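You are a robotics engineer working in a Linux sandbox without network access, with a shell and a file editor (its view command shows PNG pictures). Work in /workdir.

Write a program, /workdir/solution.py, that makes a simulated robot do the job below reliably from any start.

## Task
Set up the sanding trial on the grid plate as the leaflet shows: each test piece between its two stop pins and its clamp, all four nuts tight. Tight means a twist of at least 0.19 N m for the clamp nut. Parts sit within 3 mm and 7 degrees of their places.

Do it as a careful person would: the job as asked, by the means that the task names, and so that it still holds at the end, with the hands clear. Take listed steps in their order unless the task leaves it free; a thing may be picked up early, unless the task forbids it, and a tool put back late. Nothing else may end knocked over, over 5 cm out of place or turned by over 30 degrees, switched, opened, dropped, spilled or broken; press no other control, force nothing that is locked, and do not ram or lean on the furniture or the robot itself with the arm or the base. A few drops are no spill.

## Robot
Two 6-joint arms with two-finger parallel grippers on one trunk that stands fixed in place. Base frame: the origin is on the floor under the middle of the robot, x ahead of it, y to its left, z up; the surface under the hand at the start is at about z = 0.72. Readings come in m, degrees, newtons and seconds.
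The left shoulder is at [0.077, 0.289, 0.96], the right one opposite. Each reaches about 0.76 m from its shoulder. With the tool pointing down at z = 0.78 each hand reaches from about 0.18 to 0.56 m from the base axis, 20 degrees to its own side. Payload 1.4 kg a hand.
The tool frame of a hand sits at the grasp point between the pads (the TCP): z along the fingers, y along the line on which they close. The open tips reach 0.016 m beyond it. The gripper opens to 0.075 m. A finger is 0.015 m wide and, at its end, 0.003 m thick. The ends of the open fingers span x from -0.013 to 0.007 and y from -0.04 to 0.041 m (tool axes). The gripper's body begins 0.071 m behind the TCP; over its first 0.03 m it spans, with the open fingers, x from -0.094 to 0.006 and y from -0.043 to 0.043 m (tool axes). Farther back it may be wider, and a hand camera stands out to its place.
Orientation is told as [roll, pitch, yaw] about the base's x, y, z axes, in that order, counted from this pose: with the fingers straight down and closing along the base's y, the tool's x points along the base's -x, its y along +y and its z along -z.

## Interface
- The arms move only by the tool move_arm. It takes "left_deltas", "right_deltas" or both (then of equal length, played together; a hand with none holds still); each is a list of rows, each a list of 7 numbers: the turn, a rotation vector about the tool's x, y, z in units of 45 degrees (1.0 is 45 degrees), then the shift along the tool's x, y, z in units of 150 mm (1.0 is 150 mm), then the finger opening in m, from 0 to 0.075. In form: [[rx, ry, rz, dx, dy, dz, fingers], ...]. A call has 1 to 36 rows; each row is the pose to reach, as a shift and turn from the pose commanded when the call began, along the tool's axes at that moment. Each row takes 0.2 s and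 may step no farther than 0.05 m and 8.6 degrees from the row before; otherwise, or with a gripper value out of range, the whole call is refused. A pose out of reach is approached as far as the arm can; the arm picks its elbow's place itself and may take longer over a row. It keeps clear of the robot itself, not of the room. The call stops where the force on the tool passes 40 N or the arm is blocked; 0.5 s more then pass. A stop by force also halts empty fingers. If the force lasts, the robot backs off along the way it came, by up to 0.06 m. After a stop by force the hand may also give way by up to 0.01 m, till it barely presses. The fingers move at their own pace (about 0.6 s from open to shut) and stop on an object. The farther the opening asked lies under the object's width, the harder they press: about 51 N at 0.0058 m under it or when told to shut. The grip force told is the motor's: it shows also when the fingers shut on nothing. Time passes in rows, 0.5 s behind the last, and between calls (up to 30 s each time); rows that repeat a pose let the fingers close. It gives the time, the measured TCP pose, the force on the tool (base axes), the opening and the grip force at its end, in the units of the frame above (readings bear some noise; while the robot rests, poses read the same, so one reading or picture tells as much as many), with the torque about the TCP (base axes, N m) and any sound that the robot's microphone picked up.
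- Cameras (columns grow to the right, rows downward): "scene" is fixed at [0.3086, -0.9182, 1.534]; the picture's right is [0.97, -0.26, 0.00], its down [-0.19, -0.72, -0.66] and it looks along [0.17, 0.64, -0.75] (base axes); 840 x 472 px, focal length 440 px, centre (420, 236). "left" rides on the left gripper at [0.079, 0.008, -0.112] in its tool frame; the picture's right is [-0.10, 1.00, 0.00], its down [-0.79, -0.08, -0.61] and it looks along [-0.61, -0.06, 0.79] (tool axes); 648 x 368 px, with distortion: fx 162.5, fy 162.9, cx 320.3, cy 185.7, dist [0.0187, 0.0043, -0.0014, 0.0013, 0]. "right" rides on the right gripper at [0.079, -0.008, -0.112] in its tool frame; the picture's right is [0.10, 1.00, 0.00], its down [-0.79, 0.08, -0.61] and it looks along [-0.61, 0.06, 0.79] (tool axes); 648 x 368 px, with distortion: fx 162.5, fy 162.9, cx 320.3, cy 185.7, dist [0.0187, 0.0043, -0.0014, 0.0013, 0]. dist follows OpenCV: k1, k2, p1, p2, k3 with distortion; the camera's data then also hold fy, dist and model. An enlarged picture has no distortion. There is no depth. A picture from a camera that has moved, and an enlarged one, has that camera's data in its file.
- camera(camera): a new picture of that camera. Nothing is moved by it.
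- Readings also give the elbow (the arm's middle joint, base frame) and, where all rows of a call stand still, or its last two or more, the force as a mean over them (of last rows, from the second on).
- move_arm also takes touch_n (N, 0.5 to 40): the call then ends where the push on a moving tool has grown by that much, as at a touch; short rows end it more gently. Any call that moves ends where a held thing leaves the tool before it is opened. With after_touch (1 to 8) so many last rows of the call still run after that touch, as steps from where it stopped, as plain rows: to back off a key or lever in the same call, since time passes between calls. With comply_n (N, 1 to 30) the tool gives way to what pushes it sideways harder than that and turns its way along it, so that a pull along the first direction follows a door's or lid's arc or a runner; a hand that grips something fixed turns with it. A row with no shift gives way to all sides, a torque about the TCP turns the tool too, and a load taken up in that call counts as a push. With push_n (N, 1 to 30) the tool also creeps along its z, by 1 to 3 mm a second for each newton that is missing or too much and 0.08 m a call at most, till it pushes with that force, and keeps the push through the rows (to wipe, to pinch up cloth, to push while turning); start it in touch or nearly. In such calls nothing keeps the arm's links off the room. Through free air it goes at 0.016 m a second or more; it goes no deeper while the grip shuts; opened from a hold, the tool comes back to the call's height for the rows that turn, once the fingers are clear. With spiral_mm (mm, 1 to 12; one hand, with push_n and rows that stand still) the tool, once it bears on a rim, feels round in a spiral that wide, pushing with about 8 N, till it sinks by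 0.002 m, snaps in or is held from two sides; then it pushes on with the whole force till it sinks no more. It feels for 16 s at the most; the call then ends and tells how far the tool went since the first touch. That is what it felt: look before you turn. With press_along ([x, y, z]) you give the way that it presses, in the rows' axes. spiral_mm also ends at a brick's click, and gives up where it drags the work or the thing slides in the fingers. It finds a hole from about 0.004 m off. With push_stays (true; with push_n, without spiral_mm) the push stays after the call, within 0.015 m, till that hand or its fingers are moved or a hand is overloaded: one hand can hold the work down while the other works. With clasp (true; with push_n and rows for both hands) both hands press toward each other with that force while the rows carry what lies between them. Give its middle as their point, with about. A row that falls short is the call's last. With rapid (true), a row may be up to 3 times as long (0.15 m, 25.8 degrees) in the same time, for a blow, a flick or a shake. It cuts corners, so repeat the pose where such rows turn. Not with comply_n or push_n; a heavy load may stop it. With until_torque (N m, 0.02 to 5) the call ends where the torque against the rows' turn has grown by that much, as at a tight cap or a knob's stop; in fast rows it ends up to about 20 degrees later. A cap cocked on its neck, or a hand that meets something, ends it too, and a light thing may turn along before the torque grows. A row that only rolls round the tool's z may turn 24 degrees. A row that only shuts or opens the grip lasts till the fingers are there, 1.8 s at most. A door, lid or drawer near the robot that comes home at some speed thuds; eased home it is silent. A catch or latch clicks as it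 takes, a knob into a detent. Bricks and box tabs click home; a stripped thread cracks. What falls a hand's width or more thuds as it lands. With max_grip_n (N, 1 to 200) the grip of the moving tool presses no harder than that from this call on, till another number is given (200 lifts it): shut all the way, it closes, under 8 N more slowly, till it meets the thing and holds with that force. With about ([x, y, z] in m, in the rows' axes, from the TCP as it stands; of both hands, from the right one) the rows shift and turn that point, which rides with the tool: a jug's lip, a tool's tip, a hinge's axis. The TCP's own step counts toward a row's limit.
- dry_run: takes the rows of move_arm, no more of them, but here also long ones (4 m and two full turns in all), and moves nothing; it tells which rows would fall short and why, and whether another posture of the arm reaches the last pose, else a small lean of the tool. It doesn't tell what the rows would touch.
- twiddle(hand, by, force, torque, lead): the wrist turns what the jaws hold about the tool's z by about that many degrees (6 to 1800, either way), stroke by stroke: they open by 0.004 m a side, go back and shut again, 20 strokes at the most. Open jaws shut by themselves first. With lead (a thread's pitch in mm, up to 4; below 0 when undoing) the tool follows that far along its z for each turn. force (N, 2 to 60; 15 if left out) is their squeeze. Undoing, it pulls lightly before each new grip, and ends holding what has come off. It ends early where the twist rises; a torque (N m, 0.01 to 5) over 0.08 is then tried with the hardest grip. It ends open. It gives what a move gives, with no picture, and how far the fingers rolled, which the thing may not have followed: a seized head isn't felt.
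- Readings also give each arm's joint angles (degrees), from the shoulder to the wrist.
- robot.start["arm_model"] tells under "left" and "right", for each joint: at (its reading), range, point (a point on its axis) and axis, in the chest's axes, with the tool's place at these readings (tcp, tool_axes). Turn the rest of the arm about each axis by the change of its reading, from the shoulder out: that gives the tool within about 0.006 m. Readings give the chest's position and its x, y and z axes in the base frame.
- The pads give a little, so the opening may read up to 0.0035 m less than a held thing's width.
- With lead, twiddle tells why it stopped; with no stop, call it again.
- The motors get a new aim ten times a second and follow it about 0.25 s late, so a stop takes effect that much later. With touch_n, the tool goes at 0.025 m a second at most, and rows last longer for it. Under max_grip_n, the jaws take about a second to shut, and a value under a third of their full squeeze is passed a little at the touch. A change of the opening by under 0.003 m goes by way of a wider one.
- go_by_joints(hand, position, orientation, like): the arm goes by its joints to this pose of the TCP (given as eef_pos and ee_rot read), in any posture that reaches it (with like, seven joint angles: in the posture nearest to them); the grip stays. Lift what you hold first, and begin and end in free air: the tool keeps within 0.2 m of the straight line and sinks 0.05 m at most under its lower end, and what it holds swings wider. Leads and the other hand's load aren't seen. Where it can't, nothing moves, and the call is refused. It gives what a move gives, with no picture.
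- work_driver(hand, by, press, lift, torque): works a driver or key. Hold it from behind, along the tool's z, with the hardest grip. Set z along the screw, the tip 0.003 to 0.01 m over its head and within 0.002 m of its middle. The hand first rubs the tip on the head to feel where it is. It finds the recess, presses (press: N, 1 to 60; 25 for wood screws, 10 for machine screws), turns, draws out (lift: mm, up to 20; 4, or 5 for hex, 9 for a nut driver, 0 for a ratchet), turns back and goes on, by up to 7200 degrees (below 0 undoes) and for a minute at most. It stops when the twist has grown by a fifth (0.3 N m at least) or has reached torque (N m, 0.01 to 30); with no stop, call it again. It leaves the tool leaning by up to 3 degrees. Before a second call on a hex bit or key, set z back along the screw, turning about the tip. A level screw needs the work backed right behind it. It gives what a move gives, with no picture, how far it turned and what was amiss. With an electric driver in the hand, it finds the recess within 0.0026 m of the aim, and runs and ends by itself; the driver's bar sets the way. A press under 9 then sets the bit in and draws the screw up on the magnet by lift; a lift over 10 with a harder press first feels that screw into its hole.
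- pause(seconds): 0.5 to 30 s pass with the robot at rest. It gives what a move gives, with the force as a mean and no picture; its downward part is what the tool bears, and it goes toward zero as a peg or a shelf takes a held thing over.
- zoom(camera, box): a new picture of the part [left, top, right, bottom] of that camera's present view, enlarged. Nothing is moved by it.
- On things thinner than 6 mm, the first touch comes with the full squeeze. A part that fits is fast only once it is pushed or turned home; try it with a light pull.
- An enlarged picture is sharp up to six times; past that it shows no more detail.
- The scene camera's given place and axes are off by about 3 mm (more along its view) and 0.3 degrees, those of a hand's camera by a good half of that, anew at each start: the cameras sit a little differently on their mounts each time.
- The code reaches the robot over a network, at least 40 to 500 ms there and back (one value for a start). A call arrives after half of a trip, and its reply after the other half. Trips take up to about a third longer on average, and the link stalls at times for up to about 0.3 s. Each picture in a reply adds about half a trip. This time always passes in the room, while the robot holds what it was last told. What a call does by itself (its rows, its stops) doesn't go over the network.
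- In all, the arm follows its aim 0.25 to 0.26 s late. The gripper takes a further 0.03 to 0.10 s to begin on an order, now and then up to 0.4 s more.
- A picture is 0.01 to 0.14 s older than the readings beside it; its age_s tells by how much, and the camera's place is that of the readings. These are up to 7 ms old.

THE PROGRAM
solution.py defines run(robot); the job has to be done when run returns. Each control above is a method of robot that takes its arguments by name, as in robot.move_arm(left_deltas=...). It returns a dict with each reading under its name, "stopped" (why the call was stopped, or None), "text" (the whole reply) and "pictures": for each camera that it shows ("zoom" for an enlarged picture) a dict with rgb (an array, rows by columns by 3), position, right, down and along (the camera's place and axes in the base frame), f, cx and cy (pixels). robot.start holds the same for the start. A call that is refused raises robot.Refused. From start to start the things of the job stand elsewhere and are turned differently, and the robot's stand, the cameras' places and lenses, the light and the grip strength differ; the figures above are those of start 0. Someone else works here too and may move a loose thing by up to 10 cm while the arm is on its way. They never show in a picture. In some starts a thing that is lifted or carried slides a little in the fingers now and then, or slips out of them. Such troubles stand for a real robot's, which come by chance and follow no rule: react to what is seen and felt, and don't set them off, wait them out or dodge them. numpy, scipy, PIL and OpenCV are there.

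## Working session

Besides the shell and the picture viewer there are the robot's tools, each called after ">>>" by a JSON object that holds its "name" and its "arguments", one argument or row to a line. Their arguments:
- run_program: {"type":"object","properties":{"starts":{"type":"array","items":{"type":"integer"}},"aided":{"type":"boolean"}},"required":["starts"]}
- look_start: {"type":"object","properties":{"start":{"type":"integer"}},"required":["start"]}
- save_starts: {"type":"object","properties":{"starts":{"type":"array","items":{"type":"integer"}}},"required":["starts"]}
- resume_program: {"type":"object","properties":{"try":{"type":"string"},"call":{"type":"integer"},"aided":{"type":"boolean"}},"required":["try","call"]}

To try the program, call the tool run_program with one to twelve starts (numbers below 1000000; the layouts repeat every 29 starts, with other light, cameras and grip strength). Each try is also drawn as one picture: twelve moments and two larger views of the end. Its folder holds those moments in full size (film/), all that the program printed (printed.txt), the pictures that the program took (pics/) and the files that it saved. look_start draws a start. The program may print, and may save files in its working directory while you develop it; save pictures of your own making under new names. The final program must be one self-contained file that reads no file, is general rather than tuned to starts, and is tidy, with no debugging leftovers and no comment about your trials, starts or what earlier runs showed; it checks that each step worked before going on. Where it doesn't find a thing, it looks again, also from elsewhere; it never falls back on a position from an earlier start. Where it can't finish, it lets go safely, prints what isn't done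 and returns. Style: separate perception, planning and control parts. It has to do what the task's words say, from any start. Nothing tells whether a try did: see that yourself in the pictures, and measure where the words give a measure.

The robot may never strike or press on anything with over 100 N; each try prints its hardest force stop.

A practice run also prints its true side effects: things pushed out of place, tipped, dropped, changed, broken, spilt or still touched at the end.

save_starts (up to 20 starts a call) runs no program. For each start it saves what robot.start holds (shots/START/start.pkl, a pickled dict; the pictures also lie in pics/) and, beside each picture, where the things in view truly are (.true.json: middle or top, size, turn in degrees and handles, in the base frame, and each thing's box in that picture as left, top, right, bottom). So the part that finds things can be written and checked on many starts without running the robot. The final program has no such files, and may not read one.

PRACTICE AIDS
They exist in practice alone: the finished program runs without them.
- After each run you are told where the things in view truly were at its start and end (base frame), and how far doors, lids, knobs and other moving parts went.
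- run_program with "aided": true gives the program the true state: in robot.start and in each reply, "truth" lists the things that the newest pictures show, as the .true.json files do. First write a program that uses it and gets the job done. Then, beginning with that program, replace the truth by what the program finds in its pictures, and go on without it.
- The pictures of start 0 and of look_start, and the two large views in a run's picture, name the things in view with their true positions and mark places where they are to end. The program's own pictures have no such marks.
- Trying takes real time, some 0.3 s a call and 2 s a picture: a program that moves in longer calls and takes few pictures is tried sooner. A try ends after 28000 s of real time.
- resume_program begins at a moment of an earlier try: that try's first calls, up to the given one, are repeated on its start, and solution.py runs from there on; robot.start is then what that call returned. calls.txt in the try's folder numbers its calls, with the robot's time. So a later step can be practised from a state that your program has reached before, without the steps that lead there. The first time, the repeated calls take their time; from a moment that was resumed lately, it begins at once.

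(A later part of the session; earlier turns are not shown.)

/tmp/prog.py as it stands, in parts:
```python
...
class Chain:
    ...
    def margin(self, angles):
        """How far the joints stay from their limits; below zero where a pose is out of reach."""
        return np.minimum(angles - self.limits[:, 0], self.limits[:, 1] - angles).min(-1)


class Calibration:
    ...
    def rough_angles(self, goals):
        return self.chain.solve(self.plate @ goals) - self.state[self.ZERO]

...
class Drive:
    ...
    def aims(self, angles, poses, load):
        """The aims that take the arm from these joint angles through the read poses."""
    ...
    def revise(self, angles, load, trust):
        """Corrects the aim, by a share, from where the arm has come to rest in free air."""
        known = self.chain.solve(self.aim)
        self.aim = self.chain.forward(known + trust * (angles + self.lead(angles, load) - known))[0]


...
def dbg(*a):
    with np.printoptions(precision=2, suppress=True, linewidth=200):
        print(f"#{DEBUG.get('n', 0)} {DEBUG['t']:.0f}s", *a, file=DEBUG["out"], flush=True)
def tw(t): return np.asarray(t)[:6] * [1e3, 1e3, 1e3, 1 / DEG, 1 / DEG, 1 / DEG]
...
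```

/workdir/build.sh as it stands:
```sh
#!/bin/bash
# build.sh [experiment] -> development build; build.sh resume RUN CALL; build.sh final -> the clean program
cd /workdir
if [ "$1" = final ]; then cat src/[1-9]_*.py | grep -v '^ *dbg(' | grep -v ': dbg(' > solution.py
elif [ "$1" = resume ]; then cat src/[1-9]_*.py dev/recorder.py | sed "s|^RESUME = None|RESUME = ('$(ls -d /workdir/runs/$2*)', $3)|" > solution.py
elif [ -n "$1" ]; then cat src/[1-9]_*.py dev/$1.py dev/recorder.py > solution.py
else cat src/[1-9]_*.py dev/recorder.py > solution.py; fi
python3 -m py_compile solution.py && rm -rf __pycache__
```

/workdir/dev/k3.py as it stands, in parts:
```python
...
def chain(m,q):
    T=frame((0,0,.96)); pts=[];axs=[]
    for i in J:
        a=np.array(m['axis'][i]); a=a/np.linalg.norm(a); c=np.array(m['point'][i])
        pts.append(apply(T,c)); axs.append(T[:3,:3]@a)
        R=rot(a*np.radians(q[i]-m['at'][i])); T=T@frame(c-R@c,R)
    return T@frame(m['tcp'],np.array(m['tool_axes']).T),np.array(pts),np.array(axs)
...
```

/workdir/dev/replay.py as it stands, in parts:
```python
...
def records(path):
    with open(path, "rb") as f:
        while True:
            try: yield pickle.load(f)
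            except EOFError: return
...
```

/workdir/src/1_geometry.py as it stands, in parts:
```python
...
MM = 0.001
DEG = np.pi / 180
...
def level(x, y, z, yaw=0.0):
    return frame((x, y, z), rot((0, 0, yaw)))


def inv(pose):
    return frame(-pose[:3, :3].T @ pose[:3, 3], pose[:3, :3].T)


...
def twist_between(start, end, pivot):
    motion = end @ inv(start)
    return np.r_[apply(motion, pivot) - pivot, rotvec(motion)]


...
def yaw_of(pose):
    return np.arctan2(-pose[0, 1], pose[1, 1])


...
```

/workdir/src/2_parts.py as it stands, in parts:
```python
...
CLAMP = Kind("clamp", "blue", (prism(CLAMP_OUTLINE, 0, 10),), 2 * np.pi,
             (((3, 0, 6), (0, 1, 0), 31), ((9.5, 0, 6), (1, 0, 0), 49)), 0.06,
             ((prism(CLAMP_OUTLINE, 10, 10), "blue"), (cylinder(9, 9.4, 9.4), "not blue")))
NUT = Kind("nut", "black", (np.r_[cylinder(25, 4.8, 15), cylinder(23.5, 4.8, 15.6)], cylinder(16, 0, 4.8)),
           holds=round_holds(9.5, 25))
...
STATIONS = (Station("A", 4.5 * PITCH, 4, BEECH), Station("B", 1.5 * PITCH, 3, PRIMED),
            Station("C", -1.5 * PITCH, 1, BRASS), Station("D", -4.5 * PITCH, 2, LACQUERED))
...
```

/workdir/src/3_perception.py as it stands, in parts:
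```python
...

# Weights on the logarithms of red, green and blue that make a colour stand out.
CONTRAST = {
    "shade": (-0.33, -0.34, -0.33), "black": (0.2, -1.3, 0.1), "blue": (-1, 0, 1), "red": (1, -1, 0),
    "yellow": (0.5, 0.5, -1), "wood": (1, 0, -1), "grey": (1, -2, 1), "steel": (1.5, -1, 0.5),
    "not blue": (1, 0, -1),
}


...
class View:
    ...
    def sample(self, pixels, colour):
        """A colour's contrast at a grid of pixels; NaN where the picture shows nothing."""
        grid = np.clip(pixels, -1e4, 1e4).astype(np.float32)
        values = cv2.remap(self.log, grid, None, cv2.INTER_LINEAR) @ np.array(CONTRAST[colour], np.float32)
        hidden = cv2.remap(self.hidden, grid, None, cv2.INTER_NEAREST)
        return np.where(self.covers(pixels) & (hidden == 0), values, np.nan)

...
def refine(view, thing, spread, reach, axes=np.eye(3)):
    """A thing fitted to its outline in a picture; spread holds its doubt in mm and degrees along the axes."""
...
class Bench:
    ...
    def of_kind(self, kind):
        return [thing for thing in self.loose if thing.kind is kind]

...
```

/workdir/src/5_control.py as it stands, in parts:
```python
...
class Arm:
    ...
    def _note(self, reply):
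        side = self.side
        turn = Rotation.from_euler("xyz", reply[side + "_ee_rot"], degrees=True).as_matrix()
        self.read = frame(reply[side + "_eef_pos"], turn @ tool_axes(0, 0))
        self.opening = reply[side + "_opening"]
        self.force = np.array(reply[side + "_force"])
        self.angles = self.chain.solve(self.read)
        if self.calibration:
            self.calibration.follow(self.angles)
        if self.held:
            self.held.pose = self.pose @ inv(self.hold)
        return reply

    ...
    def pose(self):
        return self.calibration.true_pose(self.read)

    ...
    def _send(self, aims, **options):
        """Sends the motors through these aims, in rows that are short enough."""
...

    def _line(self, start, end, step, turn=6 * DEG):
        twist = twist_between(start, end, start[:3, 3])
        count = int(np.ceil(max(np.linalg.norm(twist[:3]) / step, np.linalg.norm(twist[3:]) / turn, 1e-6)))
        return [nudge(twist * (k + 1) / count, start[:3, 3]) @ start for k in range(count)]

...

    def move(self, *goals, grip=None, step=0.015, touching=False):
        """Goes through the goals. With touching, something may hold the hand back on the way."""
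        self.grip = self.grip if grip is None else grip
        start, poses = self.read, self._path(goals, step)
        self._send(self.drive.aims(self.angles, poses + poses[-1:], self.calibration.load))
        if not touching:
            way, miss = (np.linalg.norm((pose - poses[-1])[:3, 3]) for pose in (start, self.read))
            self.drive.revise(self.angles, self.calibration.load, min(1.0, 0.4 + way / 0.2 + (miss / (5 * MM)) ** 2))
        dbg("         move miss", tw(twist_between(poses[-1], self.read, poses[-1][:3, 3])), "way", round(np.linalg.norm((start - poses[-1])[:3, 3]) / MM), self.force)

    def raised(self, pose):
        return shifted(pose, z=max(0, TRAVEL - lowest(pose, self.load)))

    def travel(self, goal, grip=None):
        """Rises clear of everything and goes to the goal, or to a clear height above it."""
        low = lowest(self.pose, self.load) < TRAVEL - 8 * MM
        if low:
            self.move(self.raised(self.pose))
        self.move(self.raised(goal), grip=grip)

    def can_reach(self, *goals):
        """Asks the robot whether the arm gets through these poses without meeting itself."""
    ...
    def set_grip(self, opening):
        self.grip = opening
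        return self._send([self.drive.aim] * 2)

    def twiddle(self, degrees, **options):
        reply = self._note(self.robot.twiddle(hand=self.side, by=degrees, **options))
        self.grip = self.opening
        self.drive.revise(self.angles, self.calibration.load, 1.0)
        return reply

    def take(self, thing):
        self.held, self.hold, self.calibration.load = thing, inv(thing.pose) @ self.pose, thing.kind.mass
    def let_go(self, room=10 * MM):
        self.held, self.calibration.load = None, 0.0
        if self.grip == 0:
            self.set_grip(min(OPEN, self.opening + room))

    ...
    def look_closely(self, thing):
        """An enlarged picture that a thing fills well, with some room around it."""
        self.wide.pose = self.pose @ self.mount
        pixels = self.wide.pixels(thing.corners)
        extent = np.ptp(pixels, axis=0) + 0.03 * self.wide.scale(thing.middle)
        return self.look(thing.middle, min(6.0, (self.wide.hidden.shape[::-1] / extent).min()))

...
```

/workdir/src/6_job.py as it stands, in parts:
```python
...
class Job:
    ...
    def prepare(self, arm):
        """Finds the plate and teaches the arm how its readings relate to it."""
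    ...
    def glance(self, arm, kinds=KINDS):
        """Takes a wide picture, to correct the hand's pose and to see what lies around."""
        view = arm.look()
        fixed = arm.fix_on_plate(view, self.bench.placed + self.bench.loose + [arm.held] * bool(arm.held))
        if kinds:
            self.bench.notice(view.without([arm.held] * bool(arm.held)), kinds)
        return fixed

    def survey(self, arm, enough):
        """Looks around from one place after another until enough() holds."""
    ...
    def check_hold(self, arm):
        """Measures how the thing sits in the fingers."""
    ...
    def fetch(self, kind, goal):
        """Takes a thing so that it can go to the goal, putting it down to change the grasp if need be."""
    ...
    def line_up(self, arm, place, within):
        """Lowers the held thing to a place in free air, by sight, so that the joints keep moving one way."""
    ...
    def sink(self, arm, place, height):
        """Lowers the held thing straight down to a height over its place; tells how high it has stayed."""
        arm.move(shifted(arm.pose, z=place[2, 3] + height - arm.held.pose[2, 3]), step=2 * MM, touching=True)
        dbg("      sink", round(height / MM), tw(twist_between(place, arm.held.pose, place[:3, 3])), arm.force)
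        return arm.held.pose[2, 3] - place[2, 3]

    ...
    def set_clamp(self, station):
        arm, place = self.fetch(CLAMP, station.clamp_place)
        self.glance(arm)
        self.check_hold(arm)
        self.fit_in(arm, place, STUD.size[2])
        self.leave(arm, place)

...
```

>>> {"name": "run_program", "arguments": {
  "starts": [3]
}}

```text
start 3: the program ran to its end; ended at 527 s after 156 calls; force stops 0; side effects: none; picture: runs/018_start3/film.png
truly, at the start (base frame, m): beech test piece middle [0.412, 0.038, 0.734], turned -85.0 degrees; stop pin middle [0.623, -0.484, 0.743], turned -110.0 degrees; stop pin middle [0.609, -0.522, 0.743], turned -110.0 degrees; side clamp middle [0.328, -0.453, 0.725], turned -67.0 degrees; primed test piece middle [0.367, 0.153, 0.734], turned -102.0 degrees; stop pin middle [0.595, -0.559, 0.743], turned -110.0 degrees; stop pin middle [0.581, -0.597, 0.743], turned -110.0 degrees; side clamp middle [0.302, -0.52, 0.725], turned -103.0 degrees; brass test piece middle [0.645, -0.063, 0.734], turned -25.0 degrees; stop pin middle [0.66, -0.498, 0.743], turned -110.0 degrees; stop pin middle [0.646, -0.535, 0.743], turned -110.0 degrees; side clamp middle [0.488, -0.509, 0.725], turned 175.0 degrees; lacquered test piece middle [0.542, 0.137, 0.734], turned 142.0 degrees; stop pin middle [0.632, -0.573, 0.743], turned -110.0 degrees; stop pin middle [0.619, -0.61, 0.743], turned -110.0 degrees; side clamp middle [0.407, -0.513, 0.725], turned -95.0 degrees
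truly, at the end (base frame, m): beech test piece middle [0.412, 0.038, 0.734], turned -85.0 degrees; stop pin middle [0.623, -0.484, 0.743], turned -110.0 degrees; stop pin middle [0.609, -0.522, 0.743], turned -110.0 degrees; side clamp middle [0.392, -0.335, 0.741], turned -30.0 degrees; primed test piece middle [0.367, 0.153, 0.734], turned -102.0 degrees; stop pin middle [0.595, -0.559, 0.743], turned -110.0 degrees; stop pin middle [0.581, -0.597, 0.743], turned -110.0 degrees; side clamp middle [0.398, -0.25, 0.741], turned -95.0 degrees; brass test piece middle [0.645, -0.063, 0.734], turned -25.0 degrees; stop pin middle [0.66, -0.498, 0.743], turned -110.0 degrees; stop pin middle [0.646, -0.535, 0.743], turned -110.0 degrees; side clamp middle [0.548, -0.5, 0.725], turned -152.0 degrees; lacquered test piece middle [0.542, 0.137, 0.734], turned 142.0 degrees; stop pin middle [0.632, -0.573, 0.743], turned -110.0 degrees; stop pin middle [0.619, -0.61, 0.743], turned -110.0 degrees; side clamp middle [0.407, -0.513, 0.725], turned -95.0 degrees
```

```bash
cd /workdir && grep -v "move miss" runs/018*/dbg.txt | cut -c1-420 | tail -135
```

```text
#24 44s       plate [-1.79 -0.48 -0.44 -0.89  0.3   0.17] sd [0.61 0.39 0.53] 0.79 38
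#26 47s       plate [-0.45 -0.91  0.7  -0.45 -0.01  0.14] sd [0.4  0.21 0.47] 0.59 40
#26 47s    knows beech test piece [415.8   36.65 738.93  -0.    -0.     5.  ] 0.97
#26 47s    knows primed test piece [372.06 151.64 738.94   0.     0.   168.6 ] 0.83
#26 47s    knows pin rack [ 620.49 -553.61  735.48    0.     -0.    159.6 ] 0.89
#26 47s    knows clamp [ 326.09 -455.62  729.92    0.     -0.     21.9 ] 0.97
#26 47s    knows clamp [ 300.   -522.    729.93    0.     -0.    -12.7 ] 0.99
#26 47s    knows clamp [ 404.26 -516.07  729.96   -0.     -0.     -5.3 ] 1.0
#26 47s    knows nut [ 368.67 -596.98  732.7     0.      0.     -0.4 ] 0.96
#26 47s    knows nut [ 363.04 -661.61  732.7     0.      0.     -0.4 ] 0.91
#26 47s    knows clamp [ 486.9  -512.76  729.89    0.     -0.    -94.6 ] 0.73
#26 47s    knows nut [ 431.13 -602.81  732.7     0.     -0.     -0.4 ] 0.81
#26 47s    knows nut [ 510.44 -654.58  732.7     0.      0.     -0.4 ] 0.95
#26 47s set_clamp D
#26 47s       leg right final cost 0.1 tilt 0 yaws 22 0 width 0.031
#29 51s       plate [-0.5   0.06 -0.12 -0.04  0.12  0.07] sd [0.75 0.85 0.61] 0.63 0
#30 51s       spot [ 0.41 -0.04  0.55 -0.04 -0.02 -0.44] 0.8 z -15.4
#32 54s       spot [ 0.96  1.01 -2.81 -0.11  0.23  0.04] 0.8 z -18.2
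#33 56s       grasp miss [-1.54  0.25 -0.17  0.09  0.28 -0.19] [ 1.8 -0.8 -0.4]
#34 58s       grasp miss [ 1.74 -0.68  0.77  0.17 -0.23  0.18] [ 0.9 -0.6  0.5]
#35 59s       grasp miss [ 0.77 -1.18  0.96  0.01 -0.07 -0.16] [ 0.7  1.  -0.9]
#36 60s       grasp miss [-0.24  0.48  0.13 -0.15  0.08  0.02] [-2.   1.9  0.2]
#37 60s       spot [-0.09  0.81  0.2  -0.06  0.16 -0.22] 0.72 z -17.9
#38 62s       closed 0.0312 [ 1.1 -0.6  1.2]
#39 62s       hold [ 0.75  0.63 -0.59 -1.5   1.25 -1.28] 0.76
#40 66s       lifted 0.0312 [-0.1  0.4 -2. ]
#42 68s       plate [ 1.31 -1.07  0.02 -0.25 -0.2  -0.2 ] sd [0.21 0.19 0.3 ] 0.94 23
#43 68s       hold [ 0.18 -0.02 -0.32 -0.06 -0.12 -0.05] 0.76
#45 71s       plate [-0.39  0.05 -0.47 -0.06  0.11  0.03] sd [0.19 0.16 0.26] 0.89 23
#45 71s       line up 8 [ 3.88 -0.32 -8.62 -0.15 -0.42  0.07] [-0.8 -1.4  0.9]
#47 73s       plate [ 0.09 -0.11 -0.    0.    0.01 -0.01] sd [0.18 0.14 0.24] 0.77 23
#47 73s       line up 3 [-0.25 -0.32 -2.44  0.11  0.08 -0.02] [-0.5 -0.5  0.2]
#48 76s       sink 12 [ 0.51  0.57 12.33 -0.05 -0.21  0.09] [-1.9 -0.4  1.3]
#49 79s       sink -3 [ 1.05  0.21 -0.25 -0.17 -0.22  0.  ] [-1.8  0.5  3.3]
#49 79s       leave at [ 1.05  0.21 -0.25 -0.17 -0.22  0.  ] [-1.8  0.5  3.3]
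#52 83s       plate [ 0.02 -0.55 -0.16 -0.07  0.01 -0.12] sd [0.17 0.15 0.24] 0.7 26
#53 83s    placed [ 0.26  0.09 -0.72  0.11 -0.11 -1.51] 0.85
#53 83s set_clamp C
#53 83s       leg right final cost 0.0 tilt 0 yaws -12 0 width 0.031
#56 87s       plate [-0.38 -2.97 -0.15 -0.64  0.18 -0.05] sd [0.45 0.35 0.41] 0.65 15
#57 87s       spot [-1.22 -0.03  2.7   0.04 -0.13 -0.68] 0.81 z -13.3
#59 90s       spot [ 2.43 -2.44 -2.97  0.11  0.31  0.07] 0.87 z -16.2
#60 92s       grasp miss [-0.84 -0.34  1.13 -0.1   0.09  0.16] [-0.8  0.4  1.5]
#61 92s       spot [-0.15 -0.31  0.37  0.    0.16  0.01] 0.81 z -15.8
#62 94s       closed 0.0323 [-0.4  1.6  1.7]
#63 94s       hold [ 1.33  0.37 -0.66 -1.31  1.01 -1.68] 0.78
#64 98s       lifted 0.0323 [-0.9  0.1 -1. ]
#66 102s       plate [-0.36  1.56 -0.53  0.37  0.12 -0.07] sd [0.16 0.18 0.2 ] 0.89 15
#67 102s       hold [ 0.26  0.   -0.41  0.14 -0.06  0.03] 0.79
#69 104s       plate [ 0.04  0.82 -0.16  0.13 -0.01  0.1 ] sd [0.14 0.17 0.18] 0.89 13
#69 104s       line up 8 [ 0.55  0.49 -8.46  0.16  0.03  0.12] [-1.8 -0.5 -0.3]
#71 106s       plate [ 0.03 -0.15 -0.25 -0.    0.02 -0.08] sd [0.14 0.15 0.16] 0.85 12
#71 106s       line up 3 [-0.02  0.27 -3.18  0.21 -0.16  0.18] [-1.9 -0.7 -0.8]
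#72 109s       sink 12 [ 0.18  0.14 10.88 -0.06 -0.05 -0.11] [-1.7 -0.8  1.9]
#73 112s       sink -3 [ 0.98  0.22  0.58  0.06 -0.26 -0.06] [0.  0.6 2.4]
#73 112s       leave at [ 0.98  0.22  0.58  0.06 -0.26 -0.06] [0.  0.6 2.4]
#76 116s       plate [-0.81  1.39  0.09  0.23  0.19  0.16] sd [0.15 0.16 0.2 ] 0.81 17
#77 116s    placed [ 0.52 -0.32 -0.73  0.15 -0.15 -1.71] 0.93
#77 116s set_nut D
#77 116s       leg right final cost 0.0 tilt 0 yaws -45 0 width 0.025
#80 121s       plate [-0.24 -2.4  -0.44 -0.45 -0.06 -0.16] sd [0.62 0.36 0.6 ] 1.0 3
#81 121s       spot [-0.47  0.18  0.72 -0.02  0.02  0.  ] 0.86 z -15.3
#83 124s       spot [ 0.7  -0.92  0.33 -0.02  0.03  0.  ] 0.87 z -15.0
#84 126s       grasp miss [-0.61 -0.62 -0.87 -0.    0.11  0.08] [-2.1  2.2  1.1]
#85 126s       spot [ 0.02  0.28  0.3  -0.03  0.03  0.  ] 0.85 z -14.7
#86 128s       closed 0.023 [-1.3  1.9  0.5]
#87 128s       hold [ 0.34  0.08 -0.28 -0.12 -0.4  -0.22] 0.83
#88 132s       lifted 0.023 [-0.6 -0.4 -0.8]
#90 135s       plate [ 0.04 -0.7  -0.63 -0.2   0.01 -0.2 ] sd [0.2  0.19 0.3 ] 0.96 22
#91 135s       hold [-0.09  0.03  0.09  0.14 -0.22 -0.09] 0.57
#93 138s       plate [-0.49  0.36 -0.08  0.03  0.12  0.14] sd [0.19 0.17 0.28] 0.81 23
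#93 138s       line up 8 [ 1.04  1.26 -8.42  0.15  0.15 -0.18] [-2.2  0.3 -0.3]
#95 139s       plate [ 0.97  0.32  0.35  0.12 -0.2  -0.04] sd [0.18 0.17 0.26] 0.71 20
#95 139s       line up 3 [ 1.59  0.64 -2.74  0.09 -0.06  0.15] [ 3.7 -0.4 -1. ]
#97 141s       plate [-0.2  -0.2  -0.05 -0.03  0.06 -0.03] sd [0.17 0.15 0.25] 0.77 20
#97 141s       line up 0 [-0.07  0.61 -0.98  0.06  0.    0.12] [ 0.3  0.6 -1. ]
#99 143s       plate [-0.22 -0.11  0.01 -0.02  0.07  0.03] sd [0.17 0.15 0.23] 0.68 20
#99 143s       line up -0.7 [-1.38  0.52  0.05 -0.04  0.29 -0.3 ] [-0.8  0.8 -0.4]
#101 145s       plate [-0.37  0.13  0.16  0.05  0.09 -0.02] sd [0.18 0.15 0.25] 0.63 23
#101 145s       line up 7 [-1.96 -0.22 -6.86  0.01  0.25  0.18] [ 0.9 -0.2 -2.2]
#103 147s       plate [ 0.09 -0.34 -0.12 -0.08 -0.   -0.05] sd [0.17 0.14 0.24] 0.74 21
#103 147s       line up 3 [ 2.03 -0.97 -3.1  -0.1  -0.16  0.17] [0.5 0.4 1.1]
#105 149s       plate [ 0.06 -0.   -0.07 -0.   -0.    0.06] sd [0.18 0.15 0.23] 0.71 20
#105 149s       line up 0 [ 2.68 -0.72 -0.06 -0.12 -0.46  0.03] [-0.9  0.3 -0.8]
#107 151s       plate [ 0.25 -0.11 -0.19 -0.06 -0.05 -0.02] sd [0.17 0.14 0.22] 0.87 23
#107 151s       line up -0.7 [-2.49  0.14 -0.53 -0.03  0.27 -0.21] [-0.4  0.6  0.3]
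#109 153s       plate [-0.69  0.4   0.13  0.07  0.17  0.09] sd [0.17 0.15 0.24] 0.68 23
#109 153s       line up 7 [-2.81  0.7  -8.45  0.07  0.81  0.1 ] [ 1.4  0.6 -1.7]
#111 155s       plate [ 0.22 -0.05 -0.03 -0.02 -0.03 -0.06] sd [0.18 0.15 0.23] 0.75 22
#111 155s       line up 3 [ 0.86  0.05 -2.73  0.   -0.22  0.19] [-0.6 -1.   0.2]
#113 157s       plate [ 0.27 -0.    0.03  0.   -0.05  0.  ] sd [0.17 0.15 0.23] 0.64 20
#113 157s       line up 0 [ 1.55 -0.56  1.51  0.   -0.38 -0.18] [-0.3  0.1  0. ]
#114 159s       sink 3 [-2.83  0.53  7.51 -0.    0.47  0.32] [-2.6 -0.1  4.1]
#114 159s       nut on [-2.83  0.53  7.51 -0.    0.47  0.32] [-2.6 -0.1  4.1]
#115 218s         >> twiddle {'hand': 'right', 'by': 1080, 'force': 15, 'torque': 0.35, 'lead': 1.25} -> the grip shut on nothing ['fingers rolled: 100.0', 'strokes: 2', 'stopped: the grip shut on nothing']
#115 218s       nut at [   4.02   -2.81   -6.65   -2.9     2.07 -129.47] [ 1.3 -0.3 -0.1]
#117 221s         >> twiddle {'hand': 'right', 'by': 1080, 'force': 15, 'torque': 0.35, 'lead': 1.25} -> the jaws are shut, and hold nothing ['fingers rolled: 0.0', 'strokes: 0', 'stopped: the jaws are shut, and hold nothing']
#117 221s       nut at [   3.81   -2.98   -6.64   -2.95    2.18 -129.57] [-1.  -0.1 -0.9]
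#119 224s         >> twiddle {'hand': 'right', 'by': 1080, 'force': 15, 'torque': 0.35, 'lead': 1.25} -> the jaws are shut, and hold nothing ['fingers rolled: 0.0', 'strokes: 0', 'stopped: the jaws are shut, and hold nothing']
#119 224s       nut at [   3.98   -3.27   -6.56   -2.85    1.95 -129.55] [ 0.7 -0.1  0.8]
#121 227s         >> twiddle {'hand': 'right', 'by': 1080, 'force': 15, 'torque': 0.35, 'lead': 1.25} -> the jaws are shut, and hold nothing ['fingers rolled: 0.0', 'strokes: 0', 'stopped: the jaws are shut, and hold nothing']
#121 227s       nut at [   4.     -3.09   -6.57   -2.69    1.88 -129.49] [ 0.4 -0.4 -0.2]
#122 227s       leave at [   4.     -3.09   -6.57   -2.69    1.88 -129.49] [ 0.4 -0.4 -0.2]
#124 229s       plate [-0.62 -1.73  1.2  -0.29  0.08 -0.12] sd [0.13 0.16 0.3 ] 0.86 9
#125 229s    placed [ 0.47  0.2  -7.51 -0.01 -0.01 -0.  ] 0.16
#125 229s set_nut C
#125 229s       leg right final cost 0.0 tilt 0 yaws -15 15 width 0.025
#128 236s       plate [-0.29 -2.37  0.56 -0.46 -0.05 -0.15] sd [0.44 0.37 0.63] 0.85 15
#129 236s       spot [-0.55  0.02  0.71 -0.01 -0.   -0.  ] 0.93 z -15.3
#131 239s       spot [ 1.28 -1.68  1.1  -0.01  0.    0.  ] 0.86 z -14.2
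#132 242s       grasp miss [ 1.28 -1.3   1.34 -0.29 -0.3   0.12] [-4.8  2.2  0.2]
#133 243s       grasp miss [-0.09 -0.35  0.95  0.11  0.21 -0.05] [ 3.3 -1.2 -1. ]
#134 243s       spot [-0.38  0.05  0.52  0.01 -0.01  0.  ] 0.8 z -13.7
#135 245s       closed 0.0235 [-1.5  0.1 -0.3]
#136 245s       hold [ 0.43  0.08 -0.33  0.08 -0.31 -0.14] 0.8
#137 249s       lifted 0.0235 [ 0.8  0.  -1.3]
#139 252s       plate [-0.57  1.96 -0.28  0.41  0.11  0.09] sd [0.16 0.18 0.21] 0.84 13
#140 252s       hold [ 0.05  0.04 -0.14  0.38 -0.04 -0.23] 0.6
#142 255s       plate [-0.15  0.07 -0.33  0.03  0.03 -0.03] sd [0.16 0.16 0.21] 0.93 10
#142 255s       line up 8 [-0.17  0.39 -8.41  0.18 -0.05 -0.12] [0.1 0.5 1.3]
#144 257s       plate [ 0.03 -0.02  0.02  0.02 -0.   -0.  ] sd [0.16 0.15 0.2 ] 0.8 8
#144 257s       line up 3 [-0.16  0.42 -2.84  0.17 -0.06 -0.13] [-0.3  1.2 -0.2]
#145 260s       sink 3 [-0.73 -1.16  8.19 -0.15  0.16  0.23] [-3.  -0.6  3.3]
#145 260s       nut on [-0.73 -1.16  8.19 -0.15  0.16  0.23] [-3.  -0.6  3.3]
#146 329s         >> twiddle {'hand': 'right', 'by': 1080, 'force': 15, 'torque': 0.35, 'lead': 1.25} -> None ['fingers rolled: 103.0', 'strokes: 5']
#146 329s       nut at [   1.46   -2.01   -9.63   -0.21    0.43 -128.5 ] [0.  0.1 0.3]
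#148 396s         >> twiddle {'hand': 'right', 'by': 1080, 'force': 15, 'torque': 0.35, 'lead': 1.25} -> None ['fingers rolled: 3.0', 'strokes: 3']
#148 396s       nut at [  -1.27   -4.57  -12.01   -2.43    4.35 -129.79] [-0.9  1.9  4.2]
#150 462s         >> twiddle {'hand': 'right', 'by': 1080, 'force': 15, 'torque': 0.35, 'lead': 1.25} -> None ['fingers rolled: 3.0', 'strokes: 3']
#150 462s       nut at [   6.99  -12.19  -12.59   -0.9     2.39 -130.52] [0.2 1.2 1.4]
#152 523s         >> twiddle {'hand': 'right', 'by': 1080, 'force': 15, 'torque': 0.35, 'lead': 1.25} -> the grip shut on nothing ['fingers rolled: 2.0', 'strokes: 2', 'stopped: the grip shut on nothing']
#152 523s       nut at [  -0.5   -15.61  -13.47   -2.41    3.6  -131.01] [-5.8  0.4  1.7]
#153 523s       leave at [  -0.5   -15.61  -13.47   -2.41    3.6  -131.01] [-5.8  0.4  1.7]
#155 526s       plate [-0.53  0.29  0.71  0.33  0.06 -0.14] sd [0.11 0.13 0.23] 0.75 23
#156 526s    placed [ 5.13  6.84 21.15  0.   -0.    0.  ] 0.18
```

View /workdir/runs/018_start3/film.png

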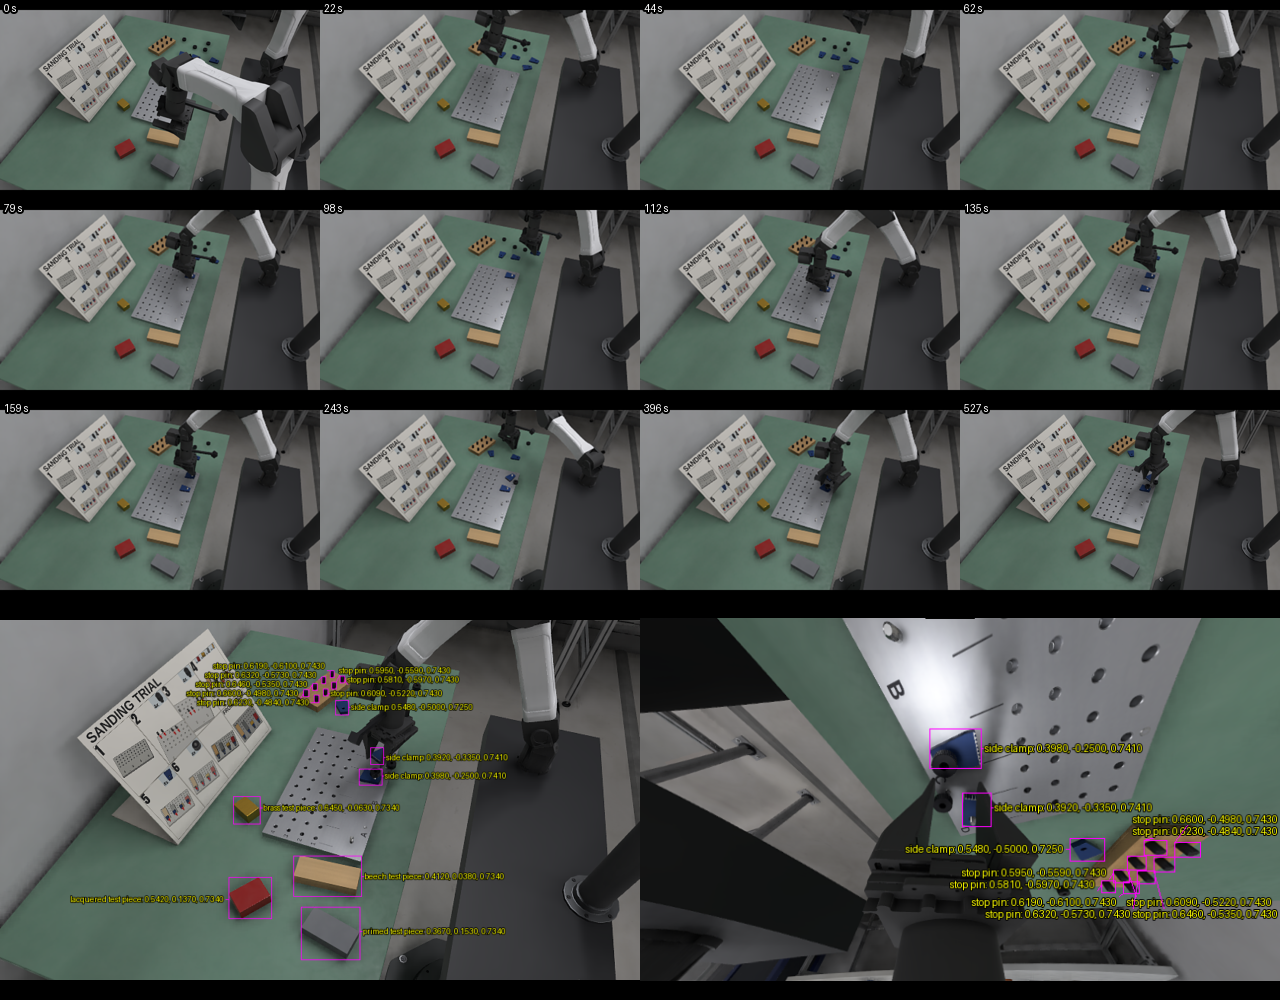

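```bash
cd /workdir && python3 dev/show.py 018 91 116 125 140 147 149 151 156 raw; python3 - <<'EOF'
import sys; sys.path.insert(0,'/workdir/dev')
from replay import *
for n,r in enumerate(records('/workdir/runs/018_start3/calls.pkl')):
    if n in (114,115,145,146,148):
        print(n, r[0], {k:v for k,v in r[1].items() if 'deltas' not in k}); print(r[2]['text'])
EOF
cat runs/018*/calls.txt | sed -n 110,120p; ls runs/018_start3
```

```text
114 move_arm {}
time_s: 159.2
left_eef_pos: [0.2268, 0.535, 0.9093]
left_ee_rot: [-0.1, 1.6, 35.1]
left_force: [0.1, -0.3, -1.4]
left_wrist_torque: [-0.01, 0.02, -0.01]
left_opening: 0.075
left_grasp_force: 0.0
left_joint angles: [-51.9, 16.1, 0.0, 102.7, 62.8, 90.4, -16.7]
left_elbow: [0.118, 0.3731, 1.214]
right_eef_pos: [0.3861, -0.3435, 0.7756]
right_ee_rot: [-1.2, 0.9, -2.3]
right_force: [-2.6, -0.1, 4.1]
right_wrist_torque: [0.05, 0.06, -0.02]
right_opening: 0.023
right_grasp_force: 54.8
right_joint angles: [-6.4, 36.8, 0.0, 105.2, 38.8, 91.3, -4.1]
right_elbow: [0.237, -0.3201, 1.171]
right joints allow a turn about the tool's z of: [120.0, -120.0]
chest position: [-0.0, 0.0002, 0.9599]
chest axes: [[1.0, 0.0, 0.0001], [0.0, 1.0, -0.0001], [-0.0001, 0.0001, 1.0]]
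115 twiddle {'hand': 'right', 'by': 1080, 'force': 15, 'torque': 0.35, 'lead': 1.25}
time_s: 218.2
left_eef_pos: [0.2269, 0.5352, 0.9093]
left_ee_rot: [-0.1, 1.6, 35.1]
left_force: [-0.4, -0.5, 0.5]
left_mean force: [-0.01, -0.16, -0.05]
left_wrist_torque: [-0.04, 0.01, 0.02]
left_opening: 0.075
left_grasp_force: 0.1
left_joint angles: [-51.9, 16.1, 0.0, 102.7, 62.8, 90.4, -16.8]
left_elbow: [0.1171, 0.3729, 1.214]
right_eef_pos: [0.3938, -0.3512, 0.7611]
right_ee_rot: [-1.6, -1.7, -132.3]
right_force: [1.3, -0.3, -0.1]
right_mean force: [0.84, -0.09, -0.26]
right_wrist_torque: [0.0, -0.07, 0.04]
right_opening: 0.0168
right_grasp_force: 9.8
right_joint angles: [-15.0, 30.3, 0.0, 120.7, 31.1, 90.7, 117.4]
right_elbow: [0.2079, -0.34, 1.1879]
chest position: [0.0001, 0.0002, 0.9599]
chest axes: [[1.0, 0.0, 0.0], [0.0, 1.0, 0.0], [0.0, 0.0, 1.0]]
fingers rolled: 100.0
strokes: 2
stopped: the grip shut on nothing
145 move_arm {}
time_s: 260.2
left_eef_pos: [0.2269, 0.5352, 0.9094]
left_ee_rot: [-0.1, 1.6, 35.1]
left_force: [-0.1, 0.0, 0.3]
left_wrist_torque: [0.01, -0.02, -0.01]
left_opening: 0.075
left_grasp_force: 0.1
left_joint angles: [-51.9, 16.0, 0.0, 102.7, 62.8, 90.4, -16.8]
left_elbow: [0.1171, 0.3729, 1.214]
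right_eef_pos: [0.3879, -0.2482, 0.7738]
right_ee_rot: [-0.6, 0.1, 12.5]
right_force: [-3.0, -0.6, 3.3]
right_wrist_torque: [0.03, -0.03, 0.0]
right_opening: 0.0235
right_grasp_force: 55.1
right_joint angles: [9.7, 37.0, 0.0, 105.3, 37.8, 90.6, -2.8]
right_elbow: [0.2362, -0.27, 1.171]
right joints allow a turn about the tool's z of: [120.0, -120.0]
chest position: [0.0001, 0.0002, 0.9599]
chest axes: [[1.0, 0.0, 0.0001], [0.0, 1.0, 0.0], [-0.0001, 0.0, 1.0]]
146 twiddle {'hand': 'right', 'by': 1080, 'force': 15, 'torque': 0.35, 'lead': 1.25}
time_s: 329.4
left_eef_pos: [0.2269, 0.5353, 0.9094]
left_ee_rot: [-0.1, 1.6, 35.1]
left_force: [-0.3, -0.4, 0.6]
left_mean force: [-0.2, -0.12, -0.11]
left_wrist_torque: [0.01, 0.03, 0.02]
left_opening: 0.075
left_grasp_force: 0.0
left_joint angles: [-51.9, 16.0, 0.0, 102.7, 62.8, 90.4, -16.8]
left_elbow: [0.1171, 0.3729, 1.214]
right_eef_pos: [0.391, -0.254, 0.7565]
right_ee_rot: [0.8, -0.5, -116.3]
right_force: [0.0, 0.1, 0.3]
right_mean force: [-0.26, 0.31, -0.67]
right_wrist_torque: [-0.06, -0.04, 0.01]
right_opening: 0.0747
right_grasp_force: 0.1
right_joint angles: [1.7, 29.0, 0.0, 124.9, 25.5, 90.8, 117.9]
right_elbow: [0.208, -0.2961, 1.1911]
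chest position: [0.0001, 0.0002, 0.9599]
chest axes: [[1.0, 0.0, 0.0], [0.0, 1.0, 0.0], [0.0, 0.0, 1.0]]
fingers rolled: 103.0
strokes: 5
148 twiddle {'hand': 'right', 'by': 1080, 'force': 15, 'torque': 0.35, 'lead': 1.25}
time_s: 395.6
left_eef_pos: [0.2269, 0.5353, 0.9094]
left_ee_rot: [-0.1, 1.6, 35.1]
left_force: [-0.2, 0.0, -0.1]
left_mean force: [-0.04, -0.12, 0.1]
left_wrist_torque: [0.01, 0.0, 0.01]
left_opening: 0.075
left_grasp_force: 0.1
left_joint angles: [-51.9, 16.0, 0.0, 102.7, 62.8, 90.4, -16.8]
left_elbow: [0.1171, 0.3729, 1.214]
right_eef_pos: [0.389, -0.2572, 0.7537]
right_ee_rot: [-2.8, 0.0, -117.6]
right_force: [-0.9, 1.9, 4.2]
right_mean force: [-0.95, 0.79, 4.29]
right_wrist_torque: [-0.14, -0.25, -0.13]
right_opening: 0.0745
right_grasp_force: 0.0
right_joint angles: [-0.1, 31.0, 0.0, 122.5, 29.0, 88.7, 117.5]
right_elbow: [0.216, -0.3, 1.186]
chest position: [-0.0, 0.0003, 0.9599]
chest axes: [[1.0, 0.0, 0.0002], [0.0, 1.0, -0.0001], [-0.0002, 0.0001, 1.0]]
fingers rolled: 3.0
strokes: 3
110 154.8 s move_arm
111 155.1 s camera
112 156.6 s move_arm
113 156.9 s camera
114 159.2 s move_arm
115 218.2 s twiddle
116 218.6 s zoom
117 221.1 s twiddle
118 221.5 s zoom
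119 224.0 s twiddle
120 224.4 s zoom
calls.pkl
calls.txt
dbg.txt
film
film.png
pics
printed.txt
solution.py
```

View /workdir/pics/show.png

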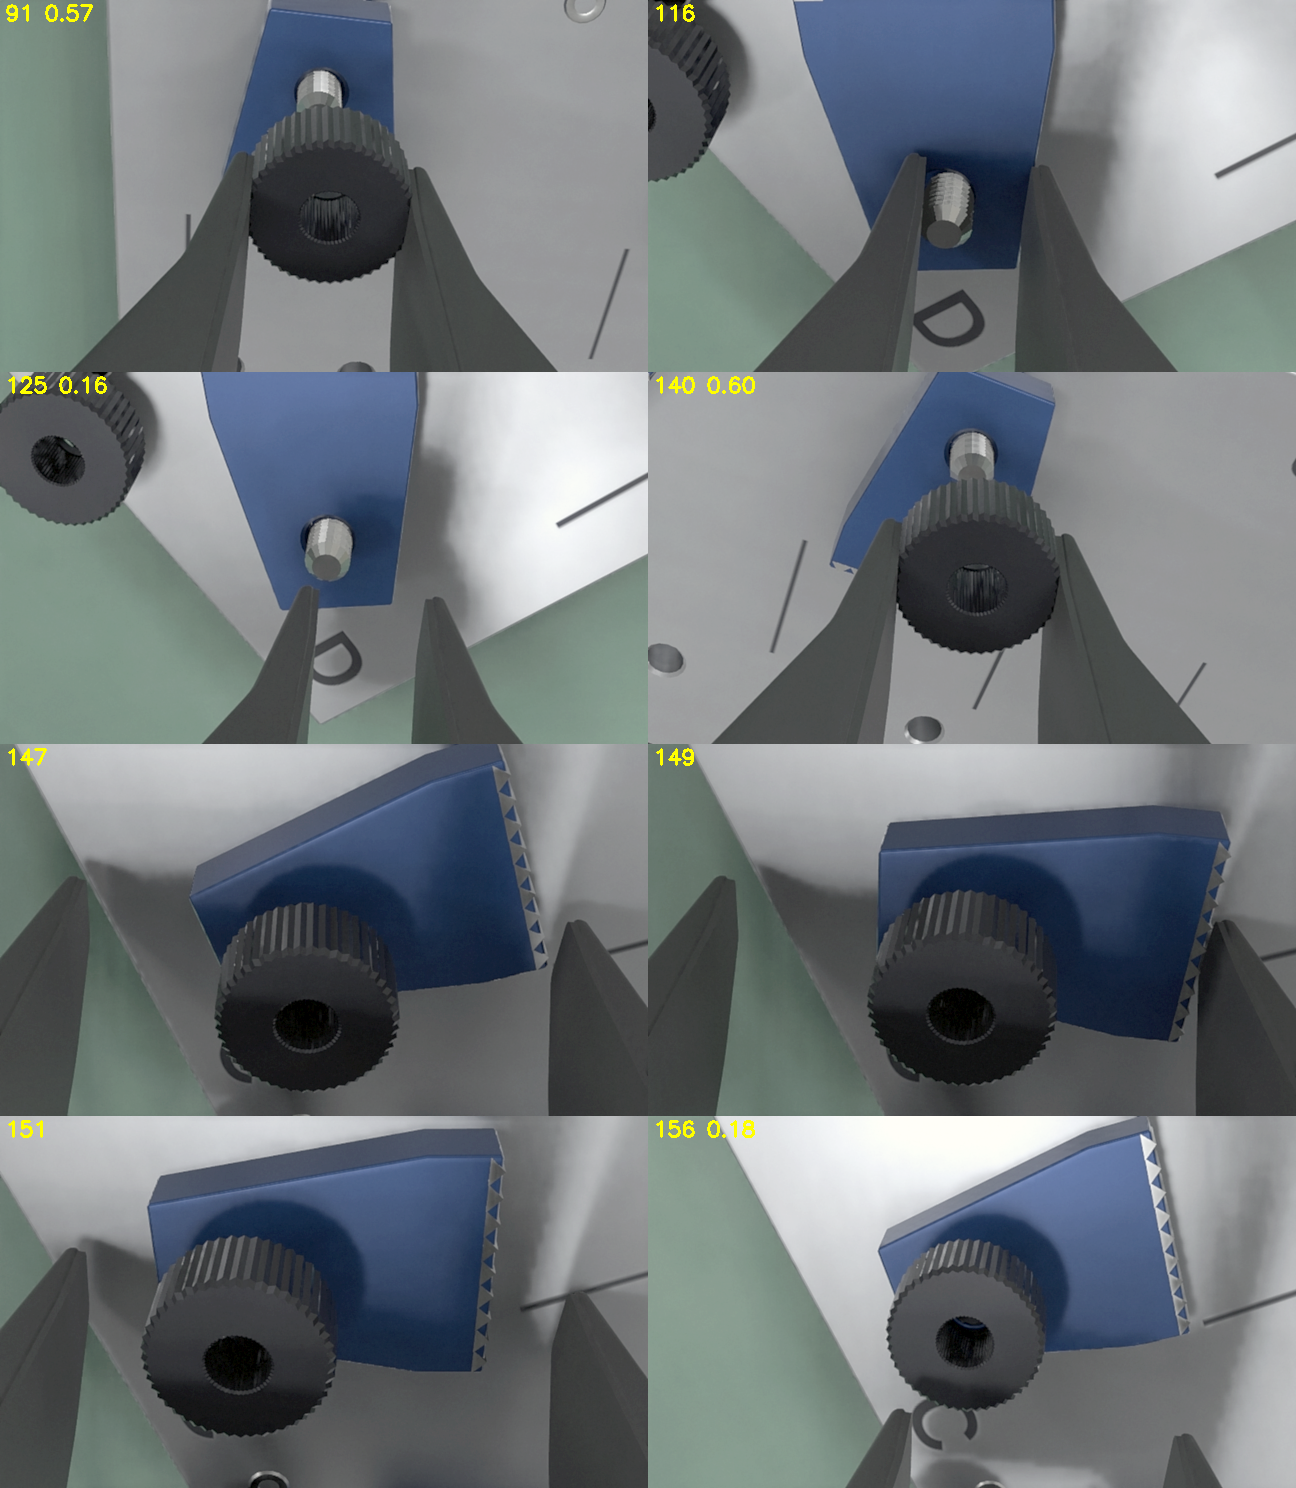

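```bash
cd /workdir && python3 - <<'EOF'
p='src/3_perception.py'; s=open(p).read()
s=s.replace('''# Weights on the logarithms of red, green and blue that make a colour stand out.
CONTRAST = {
    "shade": (-0.33, -0.34, -0.33), "black": (0.2, -1.3, 0.1), "blue": (-1, 0, 1), "red": (1, -1, 0),
    "yellow": (0.5, 0.5, -1), "wood": (1, 0, -1), "grey": (1, -2, 1), "steel": (1.5, -1, 0.5),
    "not blue": (1, 0, -1),
}
''','''# Weights on the logarithms of red, green and blue that make a colour stand out; of several, the least counts.
CONTRAST = {
    "shade": [(-0.33, -0.34, -0.33)], "black": [(0.2, -1.3, 0.1), (0.1, 0, -1.1), (-0.9, -0.1, 0)],
    "blue": [(-1, 0, 1)], "not blue": [(1, 0, -1)], "red": [(1, -1, 0)], "yellow": [(0.5, 0.5, -1)],
    "wood": [(1, 0, -1)], "grey": [(1, -2, 1)], "steel": [(1.5, -1, 0.5)],
}
''')
s=s.replace("values = cv2.remap(self.log, grid, None, cv2.INTER_LINEAR) @ np.array(CONTRAST[colour], np.float32)","values = (cv2.remap(self.log, grid, None, cv2.INTER_LINEAR) @ np.array(CONTRAST[colour], np.float32).T).min(-1)")
open(p,'w').write(s)
p='src/5_control.py'; s=open(p).read()
s=s.replace("def _line(self, start, end, step, turn=6 * DEG):","def _line(self, start, end, step, turn=7.6 * DEG):")
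s=s.replace('''    def twiddle(self, degrees, **options):
        reply = self._note(self.robot.twiddle(hand=self.side, by=degrees, **options))
        self.grip = self.opening
        self.drive.revise(self.angles, self.calibration.load, 1.0)
        return reply

''','')
s=s.replace("def move(self, *goals, grip=None, step=0.015, touching=False):","def move(self, *goals, grip=None, step=0.015, touching=False, **options):")
s=s.replace("self._send(self.drive.aims(self.angles, poses + poses[-1:], self.calibration.load))","self._send(self.drive.aims(self.angles, poses + poses[-1:], self.calibration.load), **options)")
s=s.replace('''        self.force = np.array(reply[side + "_force"])
''','''        self.force, self.torque = np.array(reply[side + "_force"]), np.array(reply[side + "_wrist_torque"])
''')
open(p,'w').write(s)
EOF
cat > dev/exp9.py <<'EOF'
def run(robot):
    J = Job(robot); arm = J.right
    J.prepare(J.left); J.prepare(arm)
    J.survey(arm, lambda: all(len(J.bench.of_kind(k)) >= 4 for k in (CLAMP, NUT)))
    station = STATIONS[2]
    def retry(f):
        for _ in range(3):
            try: return f()
            except Moved as trouble: dbg("!!", trouble)
    retry(lambda: J.set_clamp(station))
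    arm, place = retry(lambda: J.fetch(NUT, station.nut_place))
    nut = arm.held
    def at(yaw, z):
        return level(place[0, 3], place[1, 3], place[2, 3] + z, yaw - yaw_of(arm.hold if arm.held else grasp))
    yaws = np.arange(-150, 151, 7.5) * DEG
    ok = [arm.chain.margin(arm.calibration.rough_angles(at(y, 0.005) @ arm.hold)) > 8 * DEG for y in yaws]
    yaws = yaws[ok][::-1]
    dbg("yaws", yaws / DEG, arm.can_reach(*[at(y, 0.02) @ arm.hold for y in yaws]))
    for y in (yaws[-1], yaws[len(yaws) // 2], yaws[0]):
        arm.travel(at(y, 0) @ arm.hold); J.glance(arm, ())
    J.check_hold(arm)
    J.line_up(arm, at(yaws[0], 13 * MM), 0.6 * MM)
    z = J.sink(arm, place, 3 * MM)
    grasp = arm.hold
    for stroke in range(14):
        try:
            arm.move(*[at(y, z - 4 * MM) @ grasp for y in yaws], touching=True, until_torque=0.25)
        except Trouble as trouble:
            dbg("!!", trouble, arm.force, arm.torque, yaw_of(arm.pose) / DEG); stop = True
        else: stop = False
        dbg("   stroke", stroke, tw(twist_between(place, arm.pose @ inv(grasp), place[:3, 3])), arm.force, arm.torque, arm.opening)
        arm.move(arm.pose, touching=True)
        arm.let_go(14 * MM)
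        J.glance(arm, ())
        nut.pose = at(0, z)
        seen = refine(arm.look_closely(nut), nut, (0.5, 0.5, 3, 0.1, 0.1, 0.01), 4 * MM)
        dbg("   nut seen", tw(twist_between(place, seen.pose, place[:3, 3]))[:3], round(seen.score, 2))
        if stop: break
        arm.move(*[at(y, z + 1 * MM) @ grasp for y in yaws[::-1]])
        J.glance(arm, ())
        seen = refine(arm.look_closely(nut), nut, (0.5, 0.5, 3, 0.1, 0.1, 0.01), 4 * MM)
        dbg("   nut seen", tw(twist_between(place, seen.pose, place[:3, 3]))[:3], round(seen.score, 2))
        z = seen.pose[2, 3] - place[2, 3]
        for _ in range(3):
            arm.move(at(yaws[0], z) @ grasp)
            miss = tw(twist_between(at(yaws[0], z) @ grasp, arm.pose, arm.pose[:3, 3]))
            if np.linalg.norm(miss[:2]) < 1: break
        arm.set_grip(0)
        dbg("   gripped", miss, tw(twist_between(at(yaws[0], z) @ grasp, arm.pose, arm.pose[:3, 3])), arm.opening, arm.force)
        z = (arm.pose @ inv(grasp))[2, 3] - place[2, 3]
    arm.move(arm.raised(arm.pose)); J.glance(arm, ()); arm.look_closely(nut)
EOF
./build.sh exp9
```

```text
(no output)
```

>>> {"name": "run_program", "arguments": {
  "starts": [3]
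}}

```text
start 3: the program ran to its end; ended at 210 s after 124 calls; force stops 0; side effects: none; picture: runs/019_start3/film.png
truly, at the start (base frame, m): beech test piece middle [0.412, 0.038, 0.734], turned -85.0 degrees; stop pin middle [0.623, -0.484, 0.743], turned -110.0 degrees; stop pin middle [0.609, -0.522, 0.743], turned -110.0 degrees; side clamp middle [0.328, -0.453, 0.725], turned -67.0 degrees; primed test piece middle [0.367, 0.153, 0.734], turned -102.0 degrees; stop pin middle [0.595, -0.559, 0.743], turned -110.0 degrees; stop pin middle [0.581, -0.597, 0.743], turned -110.0 degrees; side clamp middle [0.302, -0.52, 0.725], turned -103.0 degrees; brass test piece middle [0.645, -0.063, 0.734], turned -25.0 degrees; stop pin middle [0.66, -0.498, 0.743], turned -110.0 degrees; stop pin middle [0.646, -0.535, 0.743], turned -110.0 degrees; side clamp middle [0.488, -0.509, 0.725], turned 175.0 degrees; lacquered test piece middle [0.542, 0.137, 0.734], turned 142.0 degrees; stop pin middle [0.632, -0.573, 0.743], turned -110.0 degrees; stop pin middle [0.619, -0.61, 0.743], turned -110.0 degrees; side clamp middle [0.407, -0.513, 0.725], turned -95.0 degrees
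truly, at the end (base frame, m): beech test piece middle [0.412, 0.038, 0.734], turned -85.0 degrees; stop pin middle [0.623, -0.484, 0.743], turned -110.0 degrees; stop pin middle [0.609, -0.522, 0.743], turned -110.0 degrees; side clamp middle [0.397, -0.248, 0.741], turned -91.0 degrees; primed test piece middle [0.367, 0.153, 0.734], turned -102.0 degrees; stop pin middle [0.595, -0.559, 0.743], turned -110.0 degrees; stop pin middle [0.581, -0.597, 0.743], turned -110.0 degrees; side clamp middle [0.302, -0.52, 0.725], turned -103.0 degrees; brass test piece middle [0.645, -0.063, 0.734], turned -25.0 degrees; stop pin middle [0.66, -0.498, 0.743], turned -110.0 degrees; stop pin middle [0.646, -0.535, 0.743], turned -110.0 degrees; side clamp middle [0.488, -0.509, 0.725], turned 175.0 degrees; lacquered test piece middle [0.542, 0.137, 0.734], turned 142.0 degrees; stop pin middle [0.632, -0.573, 0.743], turned -110.0 degrees; stop pin middle [0.619, -0.61, 0.743], turned -110.0 degrees; side clamp middle [0.407, -0.513, 0.725], turned -95.0 degrees
```

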